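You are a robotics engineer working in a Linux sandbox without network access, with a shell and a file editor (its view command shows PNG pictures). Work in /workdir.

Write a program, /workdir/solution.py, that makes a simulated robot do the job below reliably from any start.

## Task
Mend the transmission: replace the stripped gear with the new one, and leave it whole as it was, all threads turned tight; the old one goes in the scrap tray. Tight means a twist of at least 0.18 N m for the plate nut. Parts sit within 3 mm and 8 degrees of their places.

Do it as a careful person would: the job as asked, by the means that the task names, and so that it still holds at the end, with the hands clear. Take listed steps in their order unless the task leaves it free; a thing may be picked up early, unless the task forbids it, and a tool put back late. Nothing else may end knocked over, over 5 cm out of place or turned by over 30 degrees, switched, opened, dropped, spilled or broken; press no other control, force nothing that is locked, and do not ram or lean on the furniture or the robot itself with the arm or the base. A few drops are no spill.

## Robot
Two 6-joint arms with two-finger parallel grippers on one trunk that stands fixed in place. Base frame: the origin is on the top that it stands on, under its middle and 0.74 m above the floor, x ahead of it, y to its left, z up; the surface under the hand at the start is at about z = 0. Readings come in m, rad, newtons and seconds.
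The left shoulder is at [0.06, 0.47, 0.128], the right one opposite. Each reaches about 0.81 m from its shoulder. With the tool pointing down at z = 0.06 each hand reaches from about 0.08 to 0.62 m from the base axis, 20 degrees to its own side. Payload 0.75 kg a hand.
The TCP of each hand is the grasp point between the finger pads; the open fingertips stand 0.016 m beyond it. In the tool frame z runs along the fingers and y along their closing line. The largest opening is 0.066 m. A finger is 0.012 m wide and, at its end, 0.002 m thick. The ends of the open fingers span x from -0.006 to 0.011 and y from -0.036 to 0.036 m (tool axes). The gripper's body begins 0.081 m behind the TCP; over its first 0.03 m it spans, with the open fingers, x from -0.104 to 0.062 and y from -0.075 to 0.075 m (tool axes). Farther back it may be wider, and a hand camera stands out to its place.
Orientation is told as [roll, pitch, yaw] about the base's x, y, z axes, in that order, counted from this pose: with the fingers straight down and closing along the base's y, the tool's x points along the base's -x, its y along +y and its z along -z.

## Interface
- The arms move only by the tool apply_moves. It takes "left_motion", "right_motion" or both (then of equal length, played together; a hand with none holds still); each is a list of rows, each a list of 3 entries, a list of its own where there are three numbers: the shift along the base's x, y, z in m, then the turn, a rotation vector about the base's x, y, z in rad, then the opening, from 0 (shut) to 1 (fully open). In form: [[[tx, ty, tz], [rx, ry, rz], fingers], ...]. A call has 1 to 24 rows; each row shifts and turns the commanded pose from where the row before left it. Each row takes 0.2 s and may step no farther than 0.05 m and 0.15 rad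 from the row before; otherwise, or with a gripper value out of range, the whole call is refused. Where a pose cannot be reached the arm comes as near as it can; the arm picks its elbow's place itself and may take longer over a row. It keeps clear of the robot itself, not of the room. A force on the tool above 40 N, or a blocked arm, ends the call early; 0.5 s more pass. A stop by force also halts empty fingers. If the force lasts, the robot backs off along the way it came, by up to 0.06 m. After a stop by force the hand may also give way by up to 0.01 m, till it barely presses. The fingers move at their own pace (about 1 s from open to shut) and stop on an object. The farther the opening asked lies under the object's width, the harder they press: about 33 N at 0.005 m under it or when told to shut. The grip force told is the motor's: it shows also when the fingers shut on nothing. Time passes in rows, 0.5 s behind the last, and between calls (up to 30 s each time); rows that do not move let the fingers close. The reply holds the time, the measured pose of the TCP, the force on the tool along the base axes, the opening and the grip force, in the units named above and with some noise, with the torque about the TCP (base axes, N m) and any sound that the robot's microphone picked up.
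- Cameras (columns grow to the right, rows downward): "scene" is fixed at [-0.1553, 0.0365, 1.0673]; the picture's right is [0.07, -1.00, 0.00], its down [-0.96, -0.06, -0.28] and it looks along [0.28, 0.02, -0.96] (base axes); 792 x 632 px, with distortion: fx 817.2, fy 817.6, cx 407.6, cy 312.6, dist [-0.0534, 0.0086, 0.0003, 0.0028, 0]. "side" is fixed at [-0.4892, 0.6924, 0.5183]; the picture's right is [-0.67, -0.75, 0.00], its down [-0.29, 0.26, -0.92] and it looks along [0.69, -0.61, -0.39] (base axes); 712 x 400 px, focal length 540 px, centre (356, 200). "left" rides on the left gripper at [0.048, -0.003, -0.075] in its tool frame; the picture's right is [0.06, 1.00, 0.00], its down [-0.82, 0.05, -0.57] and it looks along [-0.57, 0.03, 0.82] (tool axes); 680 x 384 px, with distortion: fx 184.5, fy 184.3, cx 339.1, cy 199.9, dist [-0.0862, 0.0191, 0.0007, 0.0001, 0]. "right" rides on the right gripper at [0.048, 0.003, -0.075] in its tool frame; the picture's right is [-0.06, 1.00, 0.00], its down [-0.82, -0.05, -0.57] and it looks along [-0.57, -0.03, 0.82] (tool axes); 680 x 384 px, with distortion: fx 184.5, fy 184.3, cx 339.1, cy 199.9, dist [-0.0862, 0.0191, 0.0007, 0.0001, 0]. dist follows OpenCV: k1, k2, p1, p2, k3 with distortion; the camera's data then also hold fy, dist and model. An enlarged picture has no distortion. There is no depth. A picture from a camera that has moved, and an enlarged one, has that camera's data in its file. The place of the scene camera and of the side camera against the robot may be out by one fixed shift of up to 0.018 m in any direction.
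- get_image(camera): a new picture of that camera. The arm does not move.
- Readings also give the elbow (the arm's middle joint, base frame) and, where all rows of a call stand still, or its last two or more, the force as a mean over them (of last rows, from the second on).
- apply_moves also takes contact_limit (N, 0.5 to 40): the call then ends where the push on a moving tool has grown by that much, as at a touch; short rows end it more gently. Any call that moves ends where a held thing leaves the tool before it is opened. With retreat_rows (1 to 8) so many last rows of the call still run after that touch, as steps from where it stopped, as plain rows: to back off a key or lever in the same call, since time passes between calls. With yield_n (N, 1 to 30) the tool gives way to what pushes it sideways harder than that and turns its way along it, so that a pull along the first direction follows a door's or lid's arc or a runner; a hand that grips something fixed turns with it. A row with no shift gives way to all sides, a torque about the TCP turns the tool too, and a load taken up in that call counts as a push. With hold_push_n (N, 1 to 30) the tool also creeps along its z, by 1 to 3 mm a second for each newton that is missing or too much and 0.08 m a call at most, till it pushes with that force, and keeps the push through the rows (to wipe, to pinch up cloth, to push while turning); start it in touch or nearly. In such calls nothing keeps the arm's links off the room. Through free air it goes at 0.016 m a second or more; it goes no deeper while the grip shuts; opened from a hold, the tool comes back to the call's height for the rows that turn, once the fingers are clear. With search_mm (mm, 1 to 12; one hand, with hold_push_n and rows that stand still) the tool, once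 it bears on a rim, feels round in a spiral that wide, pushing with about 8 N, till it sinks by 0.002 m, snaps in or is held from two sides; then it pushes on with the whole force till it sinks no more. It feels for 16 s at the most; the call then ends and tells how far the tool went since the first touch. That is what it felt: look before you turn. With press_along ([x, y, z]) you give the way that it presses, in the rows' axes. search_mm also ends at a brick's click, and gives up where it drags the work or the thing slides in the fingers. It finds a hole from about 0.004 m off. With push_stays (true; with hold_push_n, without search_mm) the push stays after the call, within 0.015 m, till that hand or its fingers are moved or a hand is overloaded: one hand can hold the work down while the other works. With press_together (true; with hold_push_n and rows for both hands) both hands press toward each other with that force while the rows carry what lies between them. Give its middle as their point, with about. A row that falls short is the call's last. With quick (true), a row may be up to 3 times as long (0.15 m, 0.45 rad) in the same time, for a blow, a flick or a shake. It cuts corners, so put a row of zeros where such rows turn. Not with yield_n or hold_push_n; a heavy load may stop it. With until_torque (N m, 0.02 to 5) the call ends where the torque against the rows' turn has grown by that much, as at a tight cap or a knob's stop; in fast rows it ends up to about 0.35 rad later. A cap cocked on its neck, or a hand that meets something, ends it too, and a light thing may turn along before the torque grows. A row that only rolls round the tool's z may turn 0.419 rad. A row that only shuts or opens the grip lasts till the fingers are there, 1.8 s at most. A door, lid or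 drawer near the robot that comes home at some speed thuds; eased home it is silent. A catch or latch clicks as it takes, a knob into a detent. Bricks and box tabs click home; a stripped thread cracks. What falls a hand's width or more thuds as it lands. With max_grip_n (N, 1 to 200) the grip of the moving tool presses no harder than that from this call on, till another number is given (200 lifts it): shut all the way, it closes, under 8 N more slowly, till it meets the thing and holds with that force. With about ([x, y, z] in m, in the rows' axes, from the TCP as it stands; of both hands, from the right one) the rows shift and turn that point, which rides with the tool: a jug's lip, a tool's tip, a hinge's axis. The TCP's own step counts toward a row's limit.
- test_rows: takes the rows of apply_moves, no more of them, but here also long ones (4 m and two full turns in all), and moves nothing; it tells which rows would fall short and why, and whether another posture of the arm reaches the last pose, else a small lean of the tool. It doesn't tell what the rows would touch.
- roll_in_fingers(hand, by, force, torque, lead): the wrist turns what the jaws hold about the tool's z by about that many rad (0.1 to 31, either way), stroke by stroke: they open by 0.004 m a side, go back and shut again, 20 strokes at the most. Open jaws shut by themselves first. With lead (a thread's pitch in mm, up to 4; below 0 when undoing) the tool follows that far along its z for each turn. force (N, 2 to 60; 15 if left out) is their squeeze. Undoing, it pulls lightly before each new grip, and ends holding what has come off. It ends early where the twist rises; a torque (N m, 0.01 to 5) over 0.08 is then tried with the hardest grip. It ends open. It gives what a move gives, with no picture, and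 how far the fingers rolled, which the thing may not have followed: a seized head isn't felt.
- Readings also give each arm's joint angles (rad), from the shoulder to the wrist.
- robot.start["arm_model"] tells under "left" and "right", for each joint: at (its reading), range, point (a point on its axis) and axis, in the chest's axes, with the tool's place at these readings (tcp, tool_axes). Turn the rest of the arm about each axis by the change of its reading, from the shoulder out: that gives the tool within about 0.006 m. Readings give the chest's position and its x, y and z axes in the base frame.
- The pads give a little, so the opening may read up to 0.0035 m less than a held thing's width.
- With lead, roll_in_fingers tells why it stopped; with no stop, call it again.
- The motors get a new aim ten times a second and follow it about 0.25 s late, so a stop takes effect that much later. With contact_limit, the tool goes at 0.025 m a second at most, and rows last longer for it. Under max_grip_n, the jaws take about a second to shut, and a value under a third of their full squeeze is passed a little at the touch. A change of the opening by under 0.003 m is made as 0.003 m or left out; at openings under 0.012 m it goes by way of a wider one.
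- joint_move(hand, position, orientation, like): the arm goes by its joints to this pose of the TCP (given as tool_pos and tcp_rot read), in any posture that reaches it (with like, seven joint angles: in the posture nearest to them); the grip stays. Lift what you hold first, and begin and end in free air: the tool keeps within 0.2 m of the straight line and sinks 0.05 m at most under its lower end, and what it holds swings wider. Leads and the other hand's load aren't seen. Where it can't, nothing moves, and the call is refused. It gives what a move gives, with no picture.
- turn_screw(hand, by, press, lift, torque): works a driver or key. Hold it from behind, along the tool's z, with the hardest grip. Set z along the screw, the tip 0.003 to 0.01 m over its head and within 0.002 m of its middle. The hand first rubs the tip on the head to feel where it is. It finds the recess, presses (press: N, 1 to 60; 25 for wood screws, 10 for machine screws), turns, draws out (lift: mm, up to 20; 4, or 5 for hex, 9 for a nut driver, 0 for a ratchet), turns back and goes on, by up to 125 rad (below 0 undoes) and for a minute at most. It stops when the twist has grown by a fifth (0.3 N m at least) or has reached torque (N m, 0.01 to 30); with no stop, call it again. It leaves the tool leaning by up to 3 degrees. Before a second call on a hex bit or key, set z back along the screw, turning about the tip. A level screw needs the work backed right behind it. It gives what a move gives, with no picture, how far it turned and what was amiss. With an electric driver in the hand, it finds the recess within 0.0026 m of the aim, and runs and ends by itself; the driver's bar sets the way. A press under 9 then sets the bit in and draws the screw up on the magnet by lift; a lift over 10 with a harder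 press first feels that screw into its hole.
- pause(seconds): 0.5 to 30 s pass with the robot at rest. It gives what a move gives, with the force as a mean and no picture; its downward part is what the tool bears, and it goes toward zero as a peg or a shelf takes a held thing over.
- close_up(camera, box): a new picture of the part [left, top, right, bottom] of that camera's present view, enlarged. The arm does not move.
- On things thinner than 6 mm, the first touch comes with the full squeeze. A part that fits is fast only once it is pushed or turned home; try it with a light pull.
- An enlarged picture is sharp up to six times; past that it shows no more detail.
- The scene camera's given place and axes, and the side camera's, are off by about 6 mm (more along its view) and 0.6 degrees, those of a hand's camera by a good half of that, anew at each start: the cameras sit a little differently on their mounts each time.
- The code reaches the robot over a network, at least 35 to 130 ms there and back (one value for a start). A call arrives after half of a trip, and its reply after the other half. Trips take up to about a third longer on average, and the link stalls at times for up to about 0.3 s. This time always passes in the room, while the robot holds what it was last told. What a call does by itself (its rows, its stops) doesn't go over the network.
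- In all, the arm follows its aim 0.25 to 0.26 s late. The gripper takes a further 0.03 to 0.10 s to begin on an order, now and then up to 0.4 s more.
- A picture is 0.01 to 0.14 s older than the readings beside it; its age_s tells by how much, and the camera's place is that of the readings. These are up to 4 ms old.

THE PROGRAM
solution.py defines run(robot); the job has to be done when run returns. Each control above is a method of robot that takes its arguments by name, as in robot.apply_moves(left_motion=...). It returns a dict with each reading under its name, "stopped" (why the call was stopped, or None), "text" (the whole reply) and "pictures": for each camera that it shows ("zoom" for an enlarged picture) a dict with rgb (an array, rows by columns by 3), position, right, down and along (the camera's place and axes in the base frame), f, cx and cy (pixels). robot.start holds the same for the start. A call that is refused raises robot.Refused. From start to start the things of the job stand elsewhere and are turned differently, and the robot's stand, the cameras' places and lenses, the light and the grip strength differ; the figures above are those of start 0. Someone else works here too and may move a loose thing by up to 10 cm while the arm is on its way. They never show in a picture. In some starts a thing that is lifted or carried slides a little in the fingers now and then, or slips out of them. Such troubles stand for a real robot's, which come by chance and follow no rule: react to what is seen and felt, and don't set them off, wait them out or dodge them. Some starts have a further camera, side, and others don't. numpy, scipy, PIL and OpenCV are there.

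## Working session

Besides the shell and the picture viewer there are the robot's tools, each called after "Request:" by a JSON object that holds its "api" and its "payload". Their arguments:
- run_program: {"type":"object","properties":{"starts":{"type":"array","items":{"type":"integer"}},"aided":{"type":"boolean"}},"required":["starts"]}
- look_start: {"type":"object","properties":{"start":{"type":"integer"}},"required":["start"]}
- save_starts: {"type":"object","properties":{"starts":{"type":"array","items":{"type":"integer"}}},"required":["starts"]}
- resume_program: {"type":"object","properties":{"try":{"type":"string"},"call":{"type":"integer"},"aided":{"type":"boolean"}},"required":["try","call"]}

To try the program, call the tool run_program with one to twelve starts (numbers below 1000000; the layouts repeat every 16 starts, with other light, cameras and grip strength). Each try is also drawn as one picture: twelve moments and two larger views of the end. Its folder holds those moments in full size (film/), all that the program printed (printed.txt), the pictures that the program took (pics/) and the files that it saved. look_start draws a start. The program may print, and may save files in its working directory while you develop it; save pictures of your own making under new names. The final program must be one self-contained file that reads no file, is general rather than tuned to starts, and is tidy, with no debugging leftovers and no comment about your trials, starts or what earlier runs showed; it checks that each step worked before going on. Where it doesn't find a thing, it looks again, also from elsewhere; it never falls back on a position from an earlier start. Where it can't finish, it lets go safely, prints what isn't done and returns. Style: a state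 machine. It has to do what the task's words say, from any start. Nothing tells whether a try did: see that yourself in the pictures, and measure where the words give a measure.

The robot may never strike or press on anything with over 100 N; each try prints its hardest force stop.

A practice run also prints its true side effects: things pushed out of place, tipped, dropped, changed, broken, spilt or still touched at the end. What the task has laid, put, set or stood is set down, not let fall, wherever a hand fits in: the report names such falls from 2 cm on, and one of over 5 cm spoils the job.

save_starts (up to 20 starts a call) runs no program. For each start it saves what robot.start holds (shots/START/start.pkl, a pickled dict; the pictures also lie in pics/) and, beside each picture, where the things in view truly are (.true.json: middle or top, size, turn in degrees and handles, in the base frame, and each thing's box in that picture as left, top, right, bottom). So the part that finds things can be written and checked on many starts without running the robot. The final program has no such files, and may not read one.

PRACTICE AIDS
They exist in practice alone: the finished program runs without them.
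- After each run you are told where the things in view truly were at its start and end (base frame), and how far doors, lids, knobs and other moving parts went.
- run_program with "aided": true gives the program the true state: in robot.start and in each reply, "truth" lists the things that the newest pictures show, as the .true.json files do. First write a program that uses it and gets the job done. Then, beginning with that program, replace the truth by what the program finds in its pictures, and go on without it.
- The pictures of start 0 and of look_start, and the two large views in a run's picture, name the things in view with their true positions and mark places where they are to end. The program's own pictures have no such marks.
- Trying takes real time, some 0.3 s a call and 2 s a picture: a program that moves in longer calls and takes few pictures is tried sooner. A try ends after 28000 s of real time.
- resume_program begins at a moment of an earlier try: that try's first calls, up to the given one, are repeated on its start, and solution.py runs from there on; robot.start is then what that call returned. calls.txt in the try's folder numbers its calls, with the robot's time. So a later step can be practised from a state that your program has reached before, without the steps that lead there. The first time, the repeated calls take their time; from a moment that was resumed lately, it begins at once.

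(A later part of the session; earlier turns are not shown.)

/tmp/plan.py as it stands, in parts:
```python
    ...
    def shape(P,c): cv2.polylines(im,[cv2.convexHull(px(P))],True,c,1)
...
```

Request:
{"api": "run_program", "payload": {"starts": [5200,61441,90018,123459,240004,333333,480006,512007,640008,777769,850010,999995]}}

```text
start 5200: the program ran to its end; ended at 1077 s after 827 calls; force stops 0; side effects: none; picture: runs/041_start5200/film.png
truly, at the start (base frame, m): lower sleeve middle [0.14, 0.036, 0.077], turned -90.0 degrees; new gear middle [-0.012, 0.256, 0.006], turned -105.0 degrees; brass pinion middle [0.14, 0.074, 0.094], turned -90.0 degrees; output gear middle [0.14, 0.036, 0.09], turned -90.0 degrees; gear spacer middle [0.14, 0.036, 0.102], turned -90.0 degrees; bearing plate middle [0.14, 0.06, 0.112], turned -90.0 degrees; output pulley middle [0.14, 0.036, 0.126], turned -90.0 degrees; plate nut middle [0.14, 0.146, 0.127], turned -90.0 degrees; plate nut middle [0.14, -0.026, 0.127], turned -90.0 degrees; shaft keeper middle [0.14, 0.036, 0.144], turned -90.0 degrees; stripped gear middle [0.14, 0.074, 0.076], turned -90.0 degrees; scrap tray top [0.225, -0.22, 0.004], turned -90.0 degrees; leaflet middle [0.307, 0.302, 0.133], turned -91.0 degrees; scrap tray middle [0.225, -0.22, 0.013], turned -90.0 degrees; pine blank middle [0.4, -0.24, 0.01], turned 91.0 degrees; wood screw middle [0.57, -0.09, 0.076], turned to 0.0 degrees (shut 0.0, open 3240.0)
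truly, at the end (base frame, m): lower sleeve middle [0.14, 0.036, 0.077], turned -90.0 degrees; new gear middle [0.14, 0.074, 0.076], turned -90.0 degrees; brass pinion middle [0.14, 0.074, 0.094], turned -90.0 degrees; output gear middle [0.14, 0.036, 0.09], turned -90.0 degrees; gear spacer middle [0.14, 0.036, 0.102], turned -90.0 degrees; bearing plate middle [0.14, 0.06, 0.112], turned -90.0 degrees; output pulley middle [0.14, 0.036, 0.126], turned -90.0 degrees; plate nut middle [0.14, 0.146, 0.127], turned 155.0 degrees; plate nut middle [0.14, -0.026, 0.127], turned 20.0 degrees; shaft keeper middle [0.14, 0.036, 0.144], turned -91.0 degrees; stripped gear middle [0.224, -0.21, 0.01], turned 110.0 degrees; scrap tray top [0.225, -0.219, 0.004], turned -90.0 degrees; leaflet middle [0.307, 0.302, 0.133], turned -91.0 degrees; scrap tray middle [0.225, -0.219, 0.013], turned -90.0 degrees; pine blank middle [0.4, -0.35, 0.01], turned 83.0 degrees; pine blank middle [0.4, -0.24, 0.01], turned 91.0 degrees
truly, parts that move: wood screw turns from 0 (shut) to 3240 (open) degrees: 0 at the start, 0 to 0 on the way, 0 at the end; cordless driver trigger slides from 0 (shut) to 7 (open) mm: -0 at the start, -0 to -0 on the way, -0 at the end
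pick_up: the pinion is not where it lay
The transmission is mended and the stripped gear lies in the scrap tray.

start 61441: the program ran to its end; ended at 1097 s after 813 calls; force stops 0; side effects: none; picture: runs/041_start61441/film.png
truly, at the start (base frame, m): lower sleeve middle [0.14, 0.036, 0.077], turned -90.0 degrees; new gear middle [0.131, 0.242, 0.006], turned -10.0 degrees; brass pinion middle [0.14, 0.074, 0.094], turned -90.0 degrees; output gear middle [0.14, 0.036, 0.09], turned -90.0 degrees; bearing plate middle [0.14, 0.06, 0.112], turned -90.0 degrees; output pulley middle [0.14, 0.036, 0.126], turned -90.0 degrees; plate nut middle [0.14, 0.146, 0.127], turned -90.0 degrees; plate nut middle [0.14, -0.026, 0.127], turned -90.0 degrees; shaft keeper middle [0.14, 0.036, 0.144], turned -90.0 degrees; stripped gear middle [0.14, 0.074, 0.076], turned -90.0 degrees; scrap tray top [0.225, -0.22, 0.004], turned -90.0 degrees; leaflet middle [0.292, 0.328, 0.133], turned -90.0 degrees; scrap tray middle [0.225, -0.22, 0.013], turned -90.0 degrees; pine blank middle [0.4, -0.24, 0.01], turned 91.0 degrees; cordless driver middle [0.533, 0.188, 0.028], turned 90.0 degrees; pine blank middle [0.4, -0.35, 0.01], turned 83.0 degrees
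truly, at the end (base frame, m): lower sleeve middle [0.14, 0.036, 0.077], turned -90.0 degrees; new gear middle [0.14, 0.074, 0.076], turned -90.0 degrees; brass pinion middle [0.14, 0.074, 0.094], turned -90.0 degrees; output gear middle [0.14, 0.036, 0.09], turned -90.0 degrees; bearing plate middle [0.14, 0.061, 0.112], turned -90.0 degrees; output pulley middle [0.14, 0.036, 0.126], turned -89.0 degrees; plate nut middle [0.14, 0.146, 0.127], turned 154.0 degrees; plate nut middle [0.14, -0.026, 0.127], turned 20.0 degrees; shaft keeper middle [0.14, 0.036, 0.144], turned -91.0 degrees; stripped gear middle [0.224, -0.208, 0.01], turned 109.0 degrees; scrap tray top [0.226, -0.219, 0.004], turned -90.0 degrees; leaflet middle [0.292, 0.328, 0.133], turned -90.0 degrees; scrap tray middle [0.226, -0.219, 0.013], turned -90.0 degrees; pine blank middle [0.4, -0.35, 0.01], turned 83.0 degrees; pine blank middle [0.4, -0.24, 0.01], turned 91.0 degrees; parts bin middle [0.207, -0.675, 0.045], turned 145.0 degrees
truly, parts that move: cordless driver trigger slides from 0 (shut) to 7 (open) mm: -0 at the start, -0 to -0 on the way, -0 at the end
pick_up: the output gear is not where it lay
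The transmission is mended and the stripped gear lies in the scrap tray.

start 90018: the program ran to its end; ended at 1131 s after 815 calls; force stops 0; side effects: none; picture: runs/041_start90018/film.png
truly, at the start (base frame, m): lower sleeve middle [0.14, 0.036, 0.077], turned -90.0 degrees; new gear middle [0.023, 0.311, 0.006], turned -24.0 degrees; brass pinion middle [0.14, 0.074, 0.094], turned -90.0 degrees; output gear middle [0.14, 0.036, 0.09], turned -90.0 degrees; bearing plate middle [0.14, 0.06, 0.112], turned -90.0 degrees; output pulley middle [0.14, 0.036, 0.126], turned -90.0 degrees; plate nut middle [0.14, 0.146, 0.127], turned -90.0 degrees; plate nut middle [0.14, -0.026, 0.127], turned -90.0 degrees; shaft keeper middle [0.14, 0.036, 0.144], turned -90.0 degrees; stripped gear middle [0.14, 0.074, 0.076], turned -90.0 degrees; scrap tray top [0.225, -0.22, 0.004], turned -90.0 degrees; leaflet middle [0.284, 0.321, 0.133], turned -91.0 degrees; scrap tray middle [0.225, -0.22, 0.013], turned -90.0 degrees; pine blank middle [0.4, -0.24, 0.01], turned 91.0 degrees; driver chuck middle [0.45, 0.281, 0.028], turned to 0.0 degrees (shut 0.0, open 360.0); cordless driver middle [0.533, 0.187, 0.028], turned 90.0 degrees
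truly, at the end (base frame, m): lower sleeve middle [0.14, 0.036, 0.077], turned -90.0 degrees; new gear middle [0.14, 0.073, 0.076], turned -30.0 degrees; brass pinion middle [0.14, 0.073, 0.094], turned -90.0 degrees; output gear middle [0.14, 0.036, 0.09], turned -90.0 degrees; bearing plate middle [0.139, 0.059, 0.112], turned -90.0 degrees; output pulley middle [0.14, 0.036, 0.126], turned -90.0 degrees; plate nut middle [0.14, 0.146, 0.127], turned 155.0 degrees; plate nut middle [0.14, -0.026, 0.127], turned 27.0 degrees; shaft keeper middle [0.14, 0.036, 0.144], turned -90.0 degrees; stripped gear middle [0.224, -0.22, 0.01], turned 111.0 degrees; scrap tray top [0.225, -0.22, 0.004], turned -90.0 degrees; leaflet middle [0.284, 0.321, 0.133], turned -91.0 degrees; scrap tray middle [0.225, -0.22, 0.013], turned -90.0 degrees; pine blank middle [0.4, -0.35, 0.01], turned 83.0 degrees; pine blank middle [0.4, -0.24, 0.01], turned 91.0 degrees; driver chuck middle [0.45, 0.281, 0.028], turned to 0.0 degrees (shut 0.0, open 360.0)
truly, parts that move: driver chuck turns from 0 (shut) to 360 (open) degrees: 0 at the start, 0 to 0 on the way, 0 at the end; wood screw turns from 0 (shut) to 3240 (open) degrees: 0 at the start, 0 to 0 on the way, 0 at the end; cordless driver trigger slides from 0 (shut) to 7 (open) mm: -0 at the start, -0 to -0 on the way, -0 at the end
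The transmission is mended and the stripped gear lies in the scrap tray.

start 123459: the program ran to its end; ended at 1084 s after 799 calls; force stops 0; side effects: none; picture: runs/041_start123459/film.png
truly, at the start (base frame, m): new gear middle [0.077, 0.296, 0.006], turned 34.0 degrees; output gear middle [0.14, 0.036, 0.09], turned -90.0 degrees; bearing plate middle [0.14, 0.06, 0.112], turned -90.0 degrees; output pulley middle [0.14, 0.036, 0.126], turned -90.0 degrees; plate nut middle [0.14, 0.146, 0.127], turned -90.0 degrees; plate nut middle [0.14, -0.026, 0.127], turned -90.0 degrees; shaft keeper middle [0.14, 0.036, 0.144], turned -90.0 degrees; stripped gear middle [0.14, 0.074, 0.076], turned -90.0 degrees; scrap tray top [0.225, -0.22, 0.004], turned -90.0 degrees; leaflet middle [0.29, 0.317, 0.133], turned -87.0 degrees; pine blank middle [0.4, -0.35, 0.01], turned 83.0 degrees; wood block middle [0.226, -0.7, 0.039], turned -125.0 degrees; parts bin middle [0.207, -0.675, 0.045], turned 145.0 degrees; wood block middle [0.177, -0.666, 0.023], turned -125.0 degrees; cordless driver middle [0.533, 0.187, 0.028], turned 90.0 degrees; driver chuck middle [0.45, 0.281, 0.028], turned to 0.0 degrees (shut 0.0, open 360.0)
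truly, at the end (base frame, m): new gear middle [0.14, 0.074, 0.076], turned 30.0 degrees; output gear middle [0.14, 0.036, 0.09], turned -90.0 degrees; bearing plate middle [0.14, 0.061, 0.112], turned -90.0 degrees; output pulley middle [0.14, 0.036, 0.126], turned -90.0 degrees; plate nut middle [0.14, 0.146, 0.127], turned 151.0 degrees; plate nut middle [0.14, -0.026, 0.127], turned 28.0 degrees; shaft keeper middle [0.14, 0.036, 0.144], turned -90.0 degrees; stripped gear middle [0.228, -0.213, 0.01], turned 114.0 degrees; scrap tray top [0.226, -0.219, 0.004], turned -90.0 degrees; leaflet middle [0.29, 0.317, 0.133], turned -87.0 degrees; scrap tray middle [0.226, -0.219, 0.013], turned -90.0 degrees; pine blank middle [0.4, -0.35, 0.01], turned 83.0 degrees; pine blank middle [0.4, -0.24, 0.01], turned 91.0 degrees; wood block middle [0.177, -0.666, 0.023], turned -125.0 degrees; parts bin middle [0.207, -0.675, 0.045], turned 145.0 degrees
truly, parts that move: driver chuck turns from 0 (shut) to 360 (open) degrees: 0 at the start, 0 to 0 on the way, 0 at the end; wood screw turns from 0 (shut) to 3240 (open) degrees: 0 at the start, 0 to 0 on the way, 0 at the end; wood screw turns from 0 (shut) to 3240 (open) degrees: 0 at the start, 0 to 0 on the way, 0 at the end; wood screw turns from 0 (shut) to 3240 (open) degrees: 0 at the start, 0 to 0 on the way, 0 at the end; cordless driver trigger slides from 0 (shut) to 7 (open) mm: -0 at the start, -0 to -0 on the way, -0 at the end
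The transmission is mended and the stripped gear lies in the scrap tray.

start 240004: the program ran to its end; ended at 1085 s after 812 calls; force stops 0; side effects: none; picture: runs/041_start240004/film.png
truly, at the start (base frame, m): lower sleeve middle [0.14, 0.036, 0.077], turned -90.0 degrees; new gear middle [0.075, 0.309, 0.006], turned 80.0 degrees; brass pinion middle [0.14, 0.074, 0.094], turned -90.0 degrees; output gear middle [0.14, 0.036, 0.09], turned -90.0 degrees; gear spacer middle [0.14, 0.036, 0.102], turned -90.0 degrees; bearing plate middle [0.14, 0.06, 0.112], turned -90.0 degrees; output pulley middle [0.14, 0.036, 0.126], turned -90.0 degrees; plate nut middle [0.14, 0.146, 0.127], turned -90.0 degrees; plate nut middle [0.14, -0.026, 0.127], turned -90.0 degrees; shaft keeper middle [0.14, 0.036, 0.144], turned -90.0 degrees; stripped gear middle [0.14, 0.074, 0.076], turned -90.0 degrees; scrap tray top [0.225, -0.22, 0.004], turned -90.0 degrees; leaflet middle [0.298, 0.283, 0.133], turned -88.0 degrees; scrap tray middle [0.225, -0.22, 0.013], turned -90.0 degrees; pine blank middle [0.4, -0.24, 0.01], turned 91.0 degrees; cordless driver middle [0.533, 0.188, 0.028], turned 90.0 degrees
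truly, at the end (base frame, m): lower sleeve middle [0.14, 0.036, 0.077], turned -90.0 degrees; new gear middle [0.14, 0.074, 0.076], turned 90.0 degrees; brass pinion middle [0.14, 0.073, 0.094], turned -90.0 degrees; output gear middle [0.14, 0.036, 0.09], turned -90.0 degrees; gear spacer middle [0.14, 0.036, 0.102], turned -90.0 degrees; bearing plate middle [0.141, 0.061, 0.112], turned -90.0 degrees; output pulley middle [0.14, 0.036, 0.126], turned -89.0 degrees; plate nut middle [0.14, 0.146, 0.127], turned 151.0 degrees; plate nut middle [0.14, -0.026, 0.127], turned 29.0 degrees; shaft keeper middle [0.14, 0.036, 0.144], turned -89.0 degrees; stripped gear middle [0.227, -0.212, 0.01], turned 118.0 degrees; scrap tray top [0.225, -0.22, 0.004], turned -90.0 degrees; leaflet middle [0.298, 0.283, 0.133], turned -88.0 degrees; scrap tray middle [0.225, -0.22, 0.013], turned -90.0 degrees; pine blank middle [0.4, -0.35, 0.01], turned 83.0 degrees; pine blank middle [0.4, -0.24, 0.01], turned 91.0 degrees
truly, parts that move: wood screw turns from 0 (shut) to 3240 (open) degrees: 0 at the start, 0 to 0 on the way, 0 at the end; cordless driver trigger slides from 0 (shut) to 7 (open) mm: -0 at the start, -0 to -0 on the way, -0 at the end
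pick_up: the output gear is not where it lay
The transmission is mended and the stripped gear lies in the scrap tray.

start 333333: the program ran to its end; ended at 735 s after 739 calls; force stops 0; side effects: none; picture: runs/041_start333333/film.png
truly, at the start (base frame, m): new gear middle [0.008, 0.297, 0.006], turned -91.0 degrees; output gear middle [0.14, 0.036, 0.09], turned -90.0 degrees; bearing plate middle [0.14, 0.06, 0.112], turned -90.0 degrees; output pulley middle [0.14, 0.036, 0.126], turned -90.0 degrees; plate nut middle [0.14, 0.146, 0.127], turned -90.0 degrees; plate nut middle [0.14, -0.026, 0.127], turned -90.0 degrees; shaft keeper middle [0.14, 0.036, 0.144], turned -90.0 degrees; stripped gear middle [0.14, 0.074, 0.076], turned -90.0 degrees; scrap tray top [0.225, -0.22, 0.004], turned -90.0 degrees; leaflet middle [0.299, 0.317, 0.133], turned -89.0 degrees; scrap tray middle [0.225, -0.22, 0.013], turned -90.0 degrees; pine blank middle [0.4, -0.24, 0.01], turned 91.0 degrees; driver chuck middle [0.45, 0.281, 0.028], turned to 0.0 degrees (shut 0.0, open 360.0); cordless driver middle [0.533, 0.188, 0.028], turned 90.0 degrees; wood screw middle [0.57, -0.09, 0.076], turned to 0.0 degrees (shut 0.0, open 3240.0); pine blank middle [0.4, -0.35, 0.01], turned 83.0 degrees
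truly, at the end (base frame, m): new gear middle [0.008, 0.297, 0.006], turned -91.0 degrees; brass pinion middle [0.14, 0.074, 0.094], turned -90.0 degrees; output gear middle [0.14, 0.036, 0.09], turned -90.0 degrees; bearing plate middle [0.139, 0.06, 0.123], turned -89.0 degrees; output pulley middle [-0.047, -0.263, 0.009], turned -133.0 degrees; plate nut middle [-0.024, 0.215, 0.01], turned -27.0 degrees; plate nut middle [-0.046, -0.203, 0.01], turned 37.0 degrees; shaft keeper middle [0.111, -0.298, 0.008], turned -93.0 degrees; stripped gear middle [0.14, 0.074, 0.076], turned -90.0 degrees; scrap tray top [0.225, -0.22, 0.004], turned -90.0 degrees; leaflet middle [0.299, 0.317, 0.133], turned -89.0 degrees; scrap tray middle [0.225, -0.22, 0.013], turned -90.0 degrees; pine blank middle [0.4, -0.35, 0.01], turned 83.0 degrees; pine blank middle [0.4, -0.24, 0.01], turned 91.0 degrees; driver chuck middle [0.45, 0.281, 0.028], turned to 0.0 degrees (shut 0.0, open 360.0); parts bin middle [0.207, -0.675, 0.045], turned 145.0 degrees
truly, parts that move: driver chuck turns from 0 (shut) to 360 (open) degrees: 0 at the start, 0 to 0 on the way, 0 at the end; wood screw turns from 0 (shut) to 3240 (open) degrees: 0 at the start, 0 to 0 on the way, 0 at the end; cordless driver trigger slides from 0 (shut) to 7 (open) mm: -0 at the start, -0 to -0 on the way, -0 at the end
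park: the left arm was stopped: stopped in row 6 (left hand): the held thing left the tool; the commanded pose is now the measured one
park: the right arm was stopped: stopped in row 1 (right hand): the held thing left the tool; the commanded pose is now the measured one
find: the plate is not to be seen
find: the plate is not to be seen
find: the plate is not to be seen
find: the plate is not to be seen
find: the plate is not to be seen
find: the plate is not to be seen
find: the plate is not to be seen
find: the plate is not to be seen
find: the plate is not to be seen
find: the plate is not to be seen
find: the plate is not to be seen
find: the plate is not to be seen
find: the plate is not to be seen
Not done: the plate is not off and put aside.
Not done: the spacer is not off and put aside.
Not done: the output gear is not off and put aside.
Not done: the pinion is not off and put aside.
Not done: the old gear is not off and put aside.
Not done: the new gear is not in, and the transmission is not put together again.

start 480006: the program ran to its end; ended at 1058 s after 775 calls; force stops 0; side effects: none; picture: runs/041_start480006/film.png
truly, at the start (base frame, m): new gear middle [0.053, 0.194, 0.006], turned 144.0 degrees; brass pinion middle [0.14, 0.074, 0.094], turned -90.0 degrees; output gear middle [0.14, 0.036, 0.09], turned -90.0 degrees; bearing plate middle [0.14, 0.06, 0.112], turned -90.0 degrees; output pulley middle [0.14, 0.036, 0.126], turned -90.0 degrees; plate nut middle [0.14, 0.146, 0.127], turned -90.0 degrees; plate nut middle [0.14, -0.026, 0.127], turned -90.0 degrees; shaft keeper middle [0.14, 0.036, 0.144], turned -90.0 degrees; stripped gear middle [0.14, 0.074, 0.076], turned -90.0 degrees; scrap tray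 top [0.225, -0.22, 0.004], turned -90.0 degrees; leaflet middle [0.304, 0.298, 0.133], turned -90.0 degrees; scrap tray middle [0.225, -0.22, 0.013], turned -90.0 degrees; driver chuck middle [0.45, 0.281, 0.028], turned to 0.0 degrees (shut 0.0, open 360.0); pine blank middle [0.4, -0.24, 0.01], turned 91.0 degrees; cordless driver middle [0.533, 0.187, 0.028], turned 90.0 degrees; wood screw middle [0.57, -0.21, 0.076], turned to 0.0 degrees (shut 0.0, open 3240.0)
truly, at the end (base frame, m): new gear middle [0.14, 0.074, 0.076], turned -149.0 degrees; brass pinion middle [0.14, 0.074, 0.094], turned -90.0 degrees; output gear middle [0.14, 0.036, 0.09], turned -90.0 degrees; bearing plate middle [0.14, 0.06, 0.112], turned -90.0 degrees; output pulley middle [0.14, 0.036, 0.126], turned -89.0 degrees; plate nut middle [0.14, 0.146, 0.127], turned 153.0 degrees; plate nut middle [0.14, -0.026, 0.127], turned 25.0 degrees; shaft keeper middle [0.14, 0.036, 0.144], turned -90.0 degrees; stripped gear middle [0.228, -0.219, 0.01], turned 111.0 degrees; scrap tray top [0.225, -0.22, 0.004], turned -90.0 degrees; leaflet middle [0.304, 0.298, 0.133], turned -90.0 degrees; scrap tray middle [0.225, -0.22, 0.013], turned -90.0 degrees; pine blank middle [0.4, -0.35, 0.01], turned 83.0 degrees; pine blank middle [0.4, -0.24, 0.01], turned 91.0 degrees; wood block middle [0.177, -0.666, 0.023], turned -125.0 degrees; parts bin middle [0.207, -0.675, 0.045], turned 145.0 degrees
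truly, parts that move: driver chuck turns from 0 (shut) to 360 (open) degrees: 0 at the start, 0 to 0 on the way, 0 at the end; wood screw turns from 0 (shut) to 3240 (open) degrees: 0 at the start, 0 to 0 on the way, 0 at the end; cordless driver trigger slides from 0 (shut) to 7 (open) mm: -0 at the start, -0 to -0 on the way, -0 at the end
The transmission is mended and the stripped gear lies in the scrap tray.

start 512007: the program ran to its end; ended at 1144 s after 830 calls; force stops 0; side effects: none; picture: runs/041_start512007/film.png
truly, at the start (base frame, m): lower sleeve middle [0.14, 0.036, 0.077], turned -90.0 degrees; new gear middle [0.113, 0.305, 0.006], turned -131.0 degrees; brass pinion middle [0.14, 0.074, 0.094], turned -90.0 degrees; output gear middle [0.14, 0.036, 0.09], turned -90.0 degrees; gear spacer middle [0.14, 0.036, 0.102], turned -90.0 degrees; bearing plate middle [0.14, 0.06, 0.112], turned -90.0 degrees; output pulley middle [0.14, 0.036, 0.126], turned -90.0 degrees; plate nut middle [0.14, 0.146, 0.127], turned -90.0 degrees; plate nut middle [0.14, -0.026, 0.127], turned -90.0 degrees; shaft keeper middle [0.14, 0.036, 0.144], turned -90.0 degrees; stripped gear middle [0.14, 0.074, 0.076], turned -90.0 degrees; scrap tray top [0.225, -0.22, 0.004], turned -90.0 degrees; scrap tray middle [0.225, -0.22, 0.013], turned -90.0 degrees; leaflet middle [0.306, 0.349, 0.133], turned -90.0 degrees; pine blank middle [0.4, -0.24, 0.01], turned 91.0 degrees; cordless driver trigger middle [0.496, 0.187, 0.028], slid to -0.0 (shut 0.0, open 0.007)
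truly, at the end (base frame, m): lower sleeve middle [0.14, 0.036, 0.077], turned -90.0 degrees; new gear middle [0.14, 0.074, 0.076], turned -150.0 degrees; brass pinion middle [0.14, 0.074, 0.094], turned -90.0 degrees; output gear middle [0.14, 0.036, 0.09], turned -90.0 degrees; gear spacer middle [0.14, 0.036, 0.102], turned -91.0 degrees; bearing plate middle [0.141, 0.061, 0.112], turned -90.0 degrees; output pulley middle [0.14, 0.036, 0.126], turned -90.0 degrees; plate nut middle [0.14, 0.146, 0.127], turned 149.0 degrees; plate nut middle [0.14, -0.026, 0.127], turned 22.0 degrees; shaft keeper middle [0.14, 0.036, 0.144], turned -91.0 degrees; stripped gear middle [0.224, -0.21, 0.01], turned 109.0 degrees; scrap tray top [0.226, -0.219, 0.004], turned -90.0 degrees; leaflet middle [0.306, 0.349, 0.133], turned -90.0 degrees; scrap tray middle [0.226, -0.219, 0.013], turned -90.0 degrees; pine blank middle [0.4, -0.35, 0.01], turned 83.0 degrees; pine blank middle [0.4, -0.24, 0.01], turned 91.0 degrees
truly, parts that move: cordless driver trigger slides from 0 (shut) to 7 (open) mm: -0 at the start, -0 to -0 on the way, -0 at the end; wood screw turns from 0 (shut) to 3240 (open) degrees: 0 at the start, 0 to 0 on the way, 0 at the end; driver chuck turns from 0 (shut) to 360 (open) degrees: 0 at the start, 0 to 0 on the way, 0 at the end
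fit: the right arm was stopped: stopped in row 1 (right hand): the held thing left the tool; the commanded pose is now the measured one
The transmission is mended and the stripped gear lies in the scrap tray.

start 640008: the program ran to its end; ended at 1126 s after 838 calls; force stops 0; side effects: none; picture: runs/041_start640008/film.png
truly, at the start (base frame, m): lower sleeve middle [0.14, 0.036, 0.077], turned -90.0 degrees; new gear middle [0.067, 0.325, 0.006], turned 55.0 degrees; brass pinion middle [0.14, 0.074, 0.094], turned -90.0 degrees; output gear middle [0.14, 0.036, 0.09], turned -90.0 degrees; gear spacer middle [0.14, 0.036, 0.102], turned -90.0 degrees; bearing plate middle [0.14, 0.06, 0.112], turned -90.0 degrees; output pulley middle [0.14, 0.036, 0.126], turned -90.0 degrees; plate nut middle [0.14, 0.146, 0.127], turned -90.0 degrees; plate nut middle [0.14, -0.026, 0.127], turned -90.0 degrees; shaft keeper middle [0.14, 0.036, 0.144], turned -90.0 degrees; stripped gear middle [0.14, 0.074, 0.076], turned -90.0 degrees; scrap tray top [0.225, -0.22, 0.004], turned -90.0 degrees; leaflet middle [0.291, 0.326, 0.133], turned -89.0 degrees; scrap tray middle [0.225, -0.22, 0.013], turned -90.0 degrees; cordless driver middle [0.533, 0.188, 0.028], turned 90.0 degrees; pine blank middle [0.4, -0.24, 0.01], turned 91.0 degrees
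truly, at the end (base frame, m): lower sleeve middle [0.14, 0.036, 0.077], turned -90.0 degrees; new gear middle [0.14, 0.074, 0.076], turned 30.0 degrees; brass pinion middle [0.14, 0.074, 0.094], turned -90.0 degrees; output gear middle [0.14, 0.036, 0.09], turned -90.0 degrees; gear spacer middle [0.14, 0.036, 0.102], turned -90.0 degrees; bearing plate middle [0.14, 0.06, 0.112], turned -90.0 degrees; output pulley middle [0.14, 0.035, 0.126], turned -90.0 degrees; plate nut middle [0.14, 0.146, 0.127], turned 153.0 degrees; plate nut middle [0.14, -0.026, 0.127], turned 23.0 degrees; shaft keeper middle [0.14, 0.036, 0.144], turned -90.0 degrees; stripped gear middle [0.227, -0.212, 0.01], turned 118.0 degrees; scrap tray top [0.226, -0.219, 0.004], turned -90.0 degrees; leaflet middle [0.291, 0.326, 0.133], turned -89.0 degrees; scrap tray middle [0.226, -0.219, 0.013], turned -90.0 degrees; pine blank middle [0.4, -0.35, 0.01], turned 83.0 degrees; pine blank middle [0.4, -0.24, 0.01], turned 91.0 degrees
truly, parts that move: wood screw turns from 0 (shut) to 3240 (open) degrees: 0 at the start, 0 to 0 on the way, 0 at the end
The transmission is mended and the stripped gear lies in the scrap tray.

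start 777769: the program ran to its end; ended at 1077 s after 807 calls; force stops 0; side effects: none; picture: runs/041_start777769/film.png
truly, at the start (base frame, m): lower sleeve middle [0.14, 0.036, 0.077], turned -90.0 degrees; new gear middle [0.009, 0.259, 0.006], turned 140.0 degrees; brass pinion middle [0.14, 0.074, 0.094], turned -90.0 degrees; output gear middle [0.14, 0.036, 0.09], turned -90.0 degrees; gear spacer middle [0.14, 0.036, 0.102], turned -90.0 degrees; bearing plate middle [0.14, 0.06, 0.112], turned -90.0 degrees; output pulley middle [0.14, 0.036, 0.126], turned -90.0 degrees; plate nut middle [0.14, 0.146, 0.127], turned -90.0 degrees; plate nut middle [0.14, -0.026, 0.127], turned -90.0 degrees; shaft keeper middle [0.14, 0.036, 0.144], turned -90.0 degrees; stripped gear middle [0.14, 0.074, 0.076], turned -90.0 degrees; scrap tray top [0.225, -0.22, 0.004], turned -90.0 degrees; scrap tray middle [0.225, -0.22, 0.013], turned -90.0 degrees; leaflet middle [0.293, 0.345, 0.133], turned -89.0 degrees; pine blank middle [0.4, -0.24, 0.01], turned 91.0 degrees; cordless driver trigger middle [0.496, 0.187, 0.028], slid to -0.0 (shut 0.0, open 0.007)
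truly, at the end (base frame, m): lower sleeve middle [0.14, 0.036, 0.077], turned -90.0 degrees; new gear middle [0.14, 0.073, 0.076], turned 150.0 degrees; brass pinion middle [0.14, 0.073, 0.094], turned -90.0 degrees; output gear middle [0.14, 0.036, 0.09], turned -90.0 degrees; gear spacer middle [0.14, 0.036, 0.102], turned -89.0 degrees; bearing plate middle [0.139, 0.059, 0.112], turned -90.0 degrees; output pulley middle [0.14, 0.035, 0.126], turned -90.0 degrees; plate nut middle [0.14, 0.146, 0.127], turned 157.0 degrees; plate nut middle [0.14, -0.026, 0.127], turned 26.0 degrees; shaft keeper middle [0.14, 0.036, 0.144], turned -91.0 degrees; stripped gear middle [0.224, -0.211, 0.01], turned 111.0 degrees; scrap tray top [0.225, -0.219, 0.004], turned -90.0 degrees; leaflet middle [0.293, 0.345, 0.133], turned -89.0 degrees; scrap tray middle [0.225, -0.219, 0.013], turned -90.0 degrees; pine blank middle [0.4, -0.35, 0.01], turned 83.0 degrees; pine blank middle [0.4, -0.24, 0.01], turned 91.0 degrees
truly, parts that move: cordless driver trigger slides from 0 (shut) to 7 (open) mm: -0 at the start, -0 to -0 on the way, -0 at the end; wood screw turns from 0 (shut) to 3240 (open) degrees: 0 at the start, 0 to 0 on the way, 0 at the end; driver chuck turns from 0 (shut) to 360 (open) degrees: 0 at the start, 0 to 0 on the way, 0 at the end
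pick_up: the pulley is not where it lay
The transmission is mended and the stripped gear lies in the scrap tray.

start 850010: the program ran to its end; ended at 1058 s after 786 calls; force stops 0; side effects: none; picture: runs/041_start850010/film.png
truly, at the start (base frame, m): new gear middle [-0.006, 0.241, 0.006], turned 58.0 degrees; brass pinion middle [0.14, 0.074, 0.094], turned -90.0 degrees; output gear middle [0.14, 0.036, 0.09], turned -90.0 degrees; bearing plate middle [0.14, 0.06, 0.112], turned -90.0 degrees; output pulley middle [0.14, 0.036, 0.126], turned -90.0 degrees; plate nut middle [0.14, 0.146, 0.127], turned -90.0 degrees; plate nut middle [0.14, -0.026, 0.127], turned -90.0 degrees; shaft keeper middle [0.14, 0.036, 0.144], turned -90.0 degrees; stripped gear middle [0.14, 0.074, 0.076], turned -90.0 degrees; scrap tray top [0.225, -0.22, 0.004], turned -90.0 degrees; pine blank middle [0.4, -0.35, 0.01], turned 83.0 degrees; leaflet middle [0.29, 0.339, 0.133], turned -86.0 degrees; cordless driver trigger middle [0.496, 0.187, 0.028], slid to -0.0 (shut 0.0, open 0.007); cordless driver middle [0.533, 0.187, 0.028], turned 90.0 degrees; pine blank middle [0.4, -0.24, 0.01], turned 91.0 degrees; wood screw middle [0.57, -0.21, 0.076], turned to 0.0 degrees (shut 0.0, open 3240.0)
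truly, at the end (base frame, m): new gear middle [0.14, 0.073, 0.076], turned 30.0 degrees; brass pinion middle [0.14, 0.074, 0.094], turned -90.0 degrees; output gear middle [0.14, 0.036, 0.09], turned -90.0 degrees; bearing plate middle [0.139, 0.059, 0.112], turned -90.0 degrees; output pulley middle [0.14, 0.036, 0.126], turned -89.0 degrees; plate nut middle [0.14, 0.146, 0.127], turned 158.0 degrees; plate nut middle [0.14, -0.026, 0.127], turned 51.0 degrees; shaft keeper middle [0.14, 0.036, 0.144], turned -115.0 degrees; stripped gear middle [0.227, -0.211, 0.01], turned 109.0 degrees; scrap tray top [0.225, -0.22, 0.004], turned -90.0 degrees; leaflet middle [0.29, 0.339, 0.133], turned -86.0 degrees; scrap tray middle [0.225, -0.22, 0.013], turned -90.0 degrees; pine blank middle [0.4, -0.35, 0.01], turned 83.0 degrees; pine blank middle [0.4, -0.24, 0.01], turned 91.0 degrees; parts bin middle [0.207, -0.675, 0.045], turned 145.0 degrees; cordless driver trigger middle [0.496, 0.187, 0.028], slid to -0.0 (shut 0.0, open 0.007)
truly, parts that move: cordless driver trigger slides from 0 (shut) to 7 (open) mm: -0 at the start, -0 to -0 on the way, -0 at the end; wood screw turns from 0 (shut) to 3240 (open) degrees: 0 at the start, 0 to 0 on the way, 0 at the end; wood screw turns from 0 (shut) to 3240 (open) degrees: 0 at the start, 0 to 0 on the way, 0 at the end; wood screw turns from 0 (shut) to 3240 (open) degrees: 0 at the start, 0 to 0 on the way, 0 at the end
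The transmission is mended and the stripped gear lies in the scrap tray.

start 999995: the program ran to its end; ended at 1164 s after 863 calls; force stops 0; side effects: none; picture: runs/041_start999995/film.png
truly, at the start (base frame, m): lower sleeve middle [0.14, 0.036, 0.077], turned -90.0 degrees; new gear middle [0.006, 0.294, 0.006], turned -174.0 degrees; brass pinion middle [0.14, 0.074, 0.094], turned -90.0 degrees; output gear middle [0.14, 0.036, 0.09], turned -90.0 degrees; gear spacer middle [0.14, 0.036, 0.102], turned -90.0 degrees; bearing plate middle [0.14, 0.06, 0.112], turned -90.0 degrees; output pulley middle [0.14, 0.036, 0.126], turned -90.0 degrees; plate nut middle [0.14, 0.146, 0.127], turned -90.0 degrees; plate nut middle [0.14, -0.026, 0.127], turned -90.0 degrees; shaft keeper middle [0.14, 0.036, 0.144], turned -90.0 degrees; stripped gear middle [0.14, 0.074, 0.076], turned -90.0 degrees; scrap tray top [0.225, -0.22, 0.004], turned -90.0 degrees; leaflet middle [0.309, 0.335, 0.133], turned -90.0 degrees; scrap tray middle [0.225, -0.22, 0.013], turned -90.0 degrees; pine blank middle [0.4, -0.24, 0.01], turned 91.0 degrees; driver chuck middle [0.45, 0.281, 0.028], turned to 0.0 degrees (shut 0.0, open 360.0)
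truly, at the end (base frame, m): lower sleeve middle [0.14, 0.036, 0.077], turned -90.0 degrees; new gear middle [0.14, 0.074, 0.076], turned -150.0 degrees; brass pinion middle [0.14, 0.074, 0.094], turned -90.0 degrees; output gear middle [0.14, 0.036, 0.09], turned -90.0 degrees; gear spacer middle [0.14, 0.036, 0.102], turned -91.0 degrees; bearing plate middle [0.14, 0.061, 0.112], turned -90.0 degrees; output pulley middle [0.14, 0.035, 0.126], turned -90.0 degrees; plate nut middle [0.14, 0.146, 0.127], turned 166.0 degrees; plate nut middle [0.14, -0.026, 0.127], turned 43.0 degrees; shaft keeper middle [0.14, 0.036, 0.144], turned -90.0 degrees; stripped gear middle [0.228, -0.208, 0.01], turned 112.0 degrees; scrap tray top [0.225, -0.22, 0.004], turned -90.0 degrees; leaflet middle [0.309, 0.335, 0.133], turned -90.0 degrees; scrap tray middle [0.225, -0.22, 0.013], turned -90.0 degrees; pine blank middle [0.4, -0.35, 0.01], turned 83.0 degrees; pine blank middle [0.4, -0.24, 0.01], turned 91.0 degrees
truly, parts that move: driver chuck turns from 0 (shut) to 360 (open) degrees: 0 at the start, 0 to 0 on the way, 0 at the end; wood screw turns from 0 (shut) to 3240 (open) degrees: 0 at the start, 0 to 0 on the way, 0 at the end; cordless driver trigger slides from 0 (shut) to 7 (open) mm: -0 at the start, -0 to -0 on the way, -0 at the end
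pick_up: the pinion is not where it lay
fit: the plate sits badly in the fingers
The transmission is mended and the stripped gear lies in the scrap tray.
```

```bash
cd /workdir && grep joint_move runs/041_start333333/calls.txt | tr '\n' ';'; echo; sed -n '255,300p' runs/041_start333333/calls.txt | awk '{printf "%s:%s:%s ", $1,$2,substr($4,1,5)}'; ls runs/041_start333333/pics/*.png | xargs -n1 basename | sed -n '40,75p' | tr '\n' ' '
```

```text
1 0.8 s joint_move;4 3.7 s joint_move;96 145.9 s joint_move;283 396.8 s joint_move;
255:365.4:apply 256:365.5:close 257:366.8:apply 258:367.6:apply 259:368.7:apply 260:369.7:apply 261:371.3:apply 262:373.1:apply 263:373.1:close 264:374.9:apply 265:376.9:apply 266:379.3:apply 267:379.4:close 268:381.1:apply 269:381.2:close 270:382.4:apply 271:383.2:apply 272:384.1:apply 273:385.8:apply 274:387.0:apply 275:388.2:apply 276:389.4:apply 277:390.5:apply 278:391.7:apply 279:391.8:close 280:393.5:apply 281:394.4:apply 282:396.0:apply 283:396.8:joint 284:398.0:apply 285:398.1:close 286:400.0:close 287:401.5:apply 288:401.5:close 289:402.0:close 290:402.5:close 291:403.0:close 292:403.5:close 293:406.3:apply 294:407.2:apply 295:407.3:close 296:407.8:close 297:408.2:close 298:408.7:close 299:409.1:close 300:410.5:apply 252_zoom.png 259_zoom.png 265_zoom.png 272_zoom.png 275_zoom.png 277_zoom.png 287_zoom.png 293_zoom.png 301_zoom.png 305_zoom.png 307_zoom.png 318_zoom.png 324_zoom.png 325_zoom.png 327_zoom.png 328_zoom.png 329_zoom.png 330_zoom.png 331_zoom.png 334_zoom.png 335_zoom.png 336_zoom.png 337_zoom.png 338_zoom.png 342_zoom.png 343_zoom.png 344_zoom.png 345_zoom.png 346_zoom.png 348_zoom.png 349_zoom.png 350_zoom.png 351_zoom.png 352_zoom.png 354_zoom.png 355_zoom.png 
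```

View /workdir/runs/041_start333333/film.png

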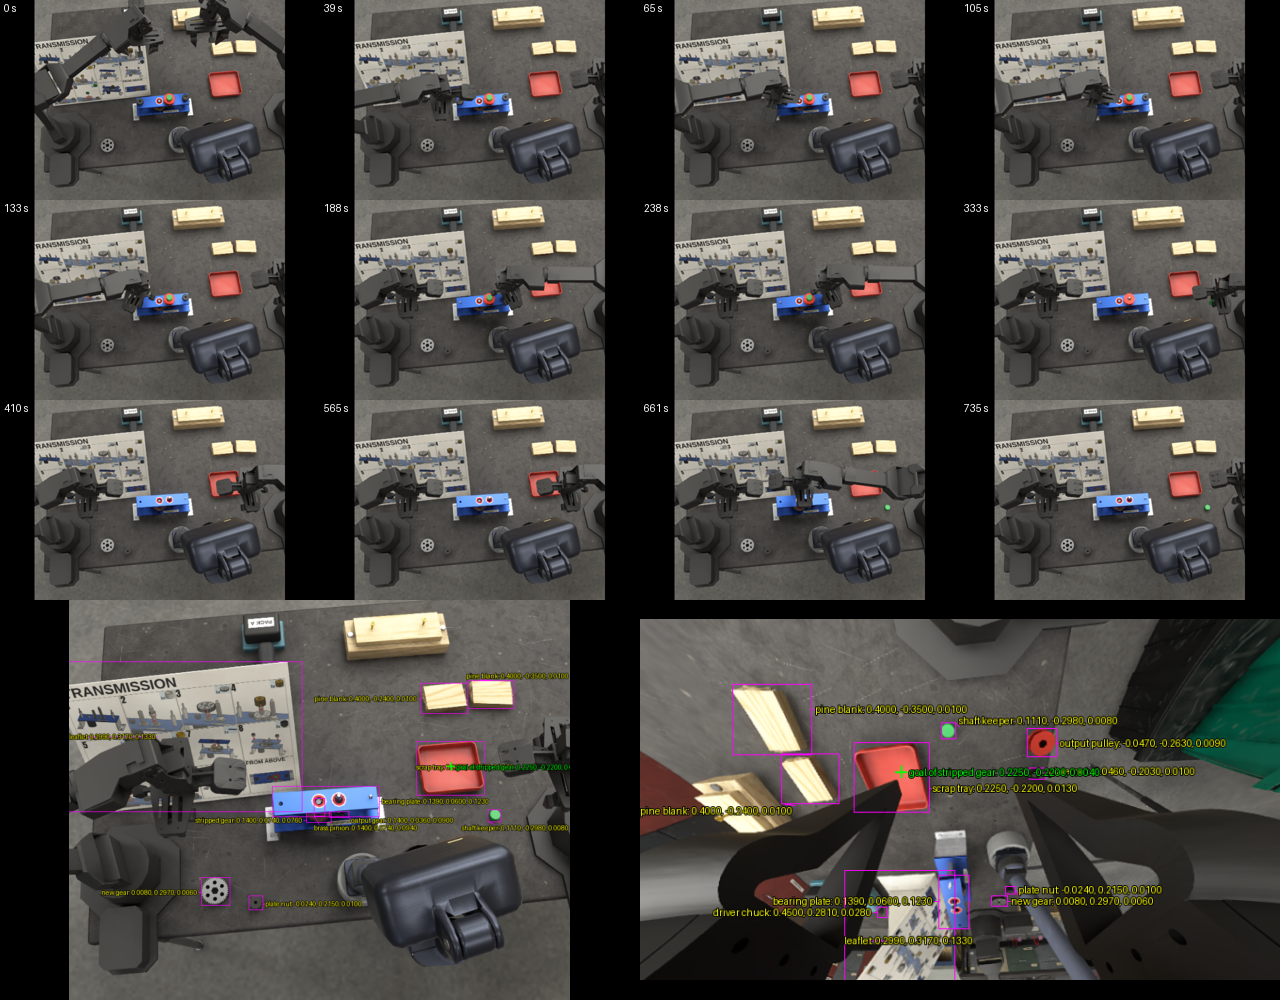

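```bash
cd /workdir && python3 - <<'EOF'
import cv2,numpy as np
ims=[cv2.imread('/workdir/runs/041_start333333/pics/%d_zoom.png'%n) for n in (305,324,325)]
print([i.shape for i in ims])
ims=[cv2.resize(i,None,fx=450/i.shape[0],fy=450/i.shape[0],interpolation=cv2.INTER_AREA) for i in ims]
cv2.imwrite('/tmp/s.png',np.hstack([i[:449] for i in ims]))
EOF
sed -n '60,130p' src/dev.py | cut -c1-220
```

```text
[(385, 680, 3), (385, 680, 3), (385, 680, 3)]
                         args=[x for x in a if isinstance(x, (np.ndarray, float))], fitted=[p.name for p in JOB.bench.fitted], rig=JOB.bench.rig.pose, after=s.pose))
        return out
    setattr(cls, name, wrapped)
for name in ('calibrate_camera', 'sight_fixed', 'sight_lying', 'sight_held'): spy(Hand, name)
spy(Job, 'foot_on_rig')
def snapshot(job, state):
    b = job.bench
    thing = lambda t: {k: v for k, v in t.__dict__.items() if k in ('pose', 'place', 'home', 'spot', 'side', 'heading', 'jammed', 'shunned')}
    return dict(state=state, n=num(job.robot), pics=PICS, hands={k: dict({a: v for a, v in h.__dict__.items() if a not in ('robot', 'part', 'lens')}, part=h.part and h.part.name, reply={a: v for a, v in h.reply.items() i
                parts={k: thing(p) for k, p in b.parts.items()}, tray=thing(b.tray), rig=thing(b.rig), bench={k: v for k, v in b.__dict__.items() if k not in ('parts', 'tray', 'rig')},
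                job=dict({k: v for k, v in job.__dict__.items() if k not in ('robot', 'hands', 'bench') and not callable(v)}, calls={k: v.__name__ for k, v in job.__dict__.items() if callable(v) and k != 'robot'}, hand=j
def restore(robot, S):
    global JOB
    job = JOB = Job.__new__(Job); job.robot = robot; job.hands = {}; PICS.update(S['pics']); BASE[0] = S['n'] - 1
    for k, d in S['hands'].items():
        h = job.hands[k] = Hand.__new__(Hand); h.__dict__.update(d); h.robot = robot; h.lens = View(PICS[k])
    b = job.bench = Bench(job.hands.values()); b.__dict__.update(S['bench']); b.tray.__dict__.update(S['tray']); b.rig.__dict__.update(S['rig'])
    for k, d in S['parts'].items(): b.parts[k].__dict__.update(d)
    for h in job.hands.values(): h.part = b.parts.get(h.part)
    job.stage, job.failed = job.choose, None; job.__dict__.update(S['job']); job.__dict__.update({k: getattr(job, v) for k, v in S['job'].get('calls', {}).items()}); job.__dict__.pop('calls', None)
    job.hand = job.hands[job.hand]; job.part = b.parts.get(job.part)
    for h in job.hands.values():
        if h is job.hand and 'time_s' in robot.start and h.side + '_width' in robot.start: h.take_reply(robot.start)
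    return job
STATES = []
def watch(name):
    inner = getattr(Job, name)
    def state(job):
        say('=====', num(job.robot), name, job.part.name if job.part else '')
        S = snapshot(job, name); S['pics'] = None; STATES.append(pickle.dumps(S))
        if STOP(job, name): raise SystemExit
        try: return inner(job)
        except (Trouble, job.robot.Refused) as e: say('!!!!!', num(job.robot), name, e); raise
    state.__name__ = name; setattr(Job, name, state)
STOP = lambda job, name: False
def watch_all():
    for name in 'wake find_rig calibrate take_stock choose find grip_on_rig unscrew lift_off pick_up check_grasp park shed scrap fit press_home tighten check_seat inspect recover give_up'.split():
        if hasattr(Job, name): watch(name)
def load_state(run, n, state=None):
    pics, states = pickle.load(open('/workdir/runs/%s/states.pkl' % run, 'rb'))
    S = [S for S in map(pickle.loads, states) if S['n'] == n and state in (None, S['state'])][0]; S['pics'] = pics
    return S
def szoom(robot, cam, p, h, tag=''):
    if cam not in PICS: return
    v = View(PICS[cam]); box = v.box_round(np.array(p) + h * np.vstack([np.eye(3), -np.eye(3)]))
    if box: DATA.append(dict(tag=tag, side=cam, pic=robot.close_up(camera=cam, box=box)['pictures']['zoom'], n=num(robot)))
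def guarded(body):
    def run(robot):
        watch_all(); t = time.time()
        try: body(robot)
        except SystemExit: pass
        except Exception: say(traceback.format_exc()); print(traceback.format_exc()[-1500:])
        finally:
            pickle.dump(DATA, open('data.pkl', 'wb')); pickle.dump(MOVES, open('moves.pkl', 'wb')); pickle.dump((PICS, STATES), open('states.pkl', 'wb'))
            print('calls', num(robot), 'real %.0f s' % (time.time() - t))
    return run
def fresh(robot):
    global JOB
    PICS.update(robot.start['pictures']); JOB = Job(robot); JOB.run(JOB.wake)
def resumed(run, n, state=None):
    def body(robot):
        S = load_state(run, n, state); job = restore(robot, S); job.run(getattr(job, S['state']))
    return body
run = guarded(fresh)
```

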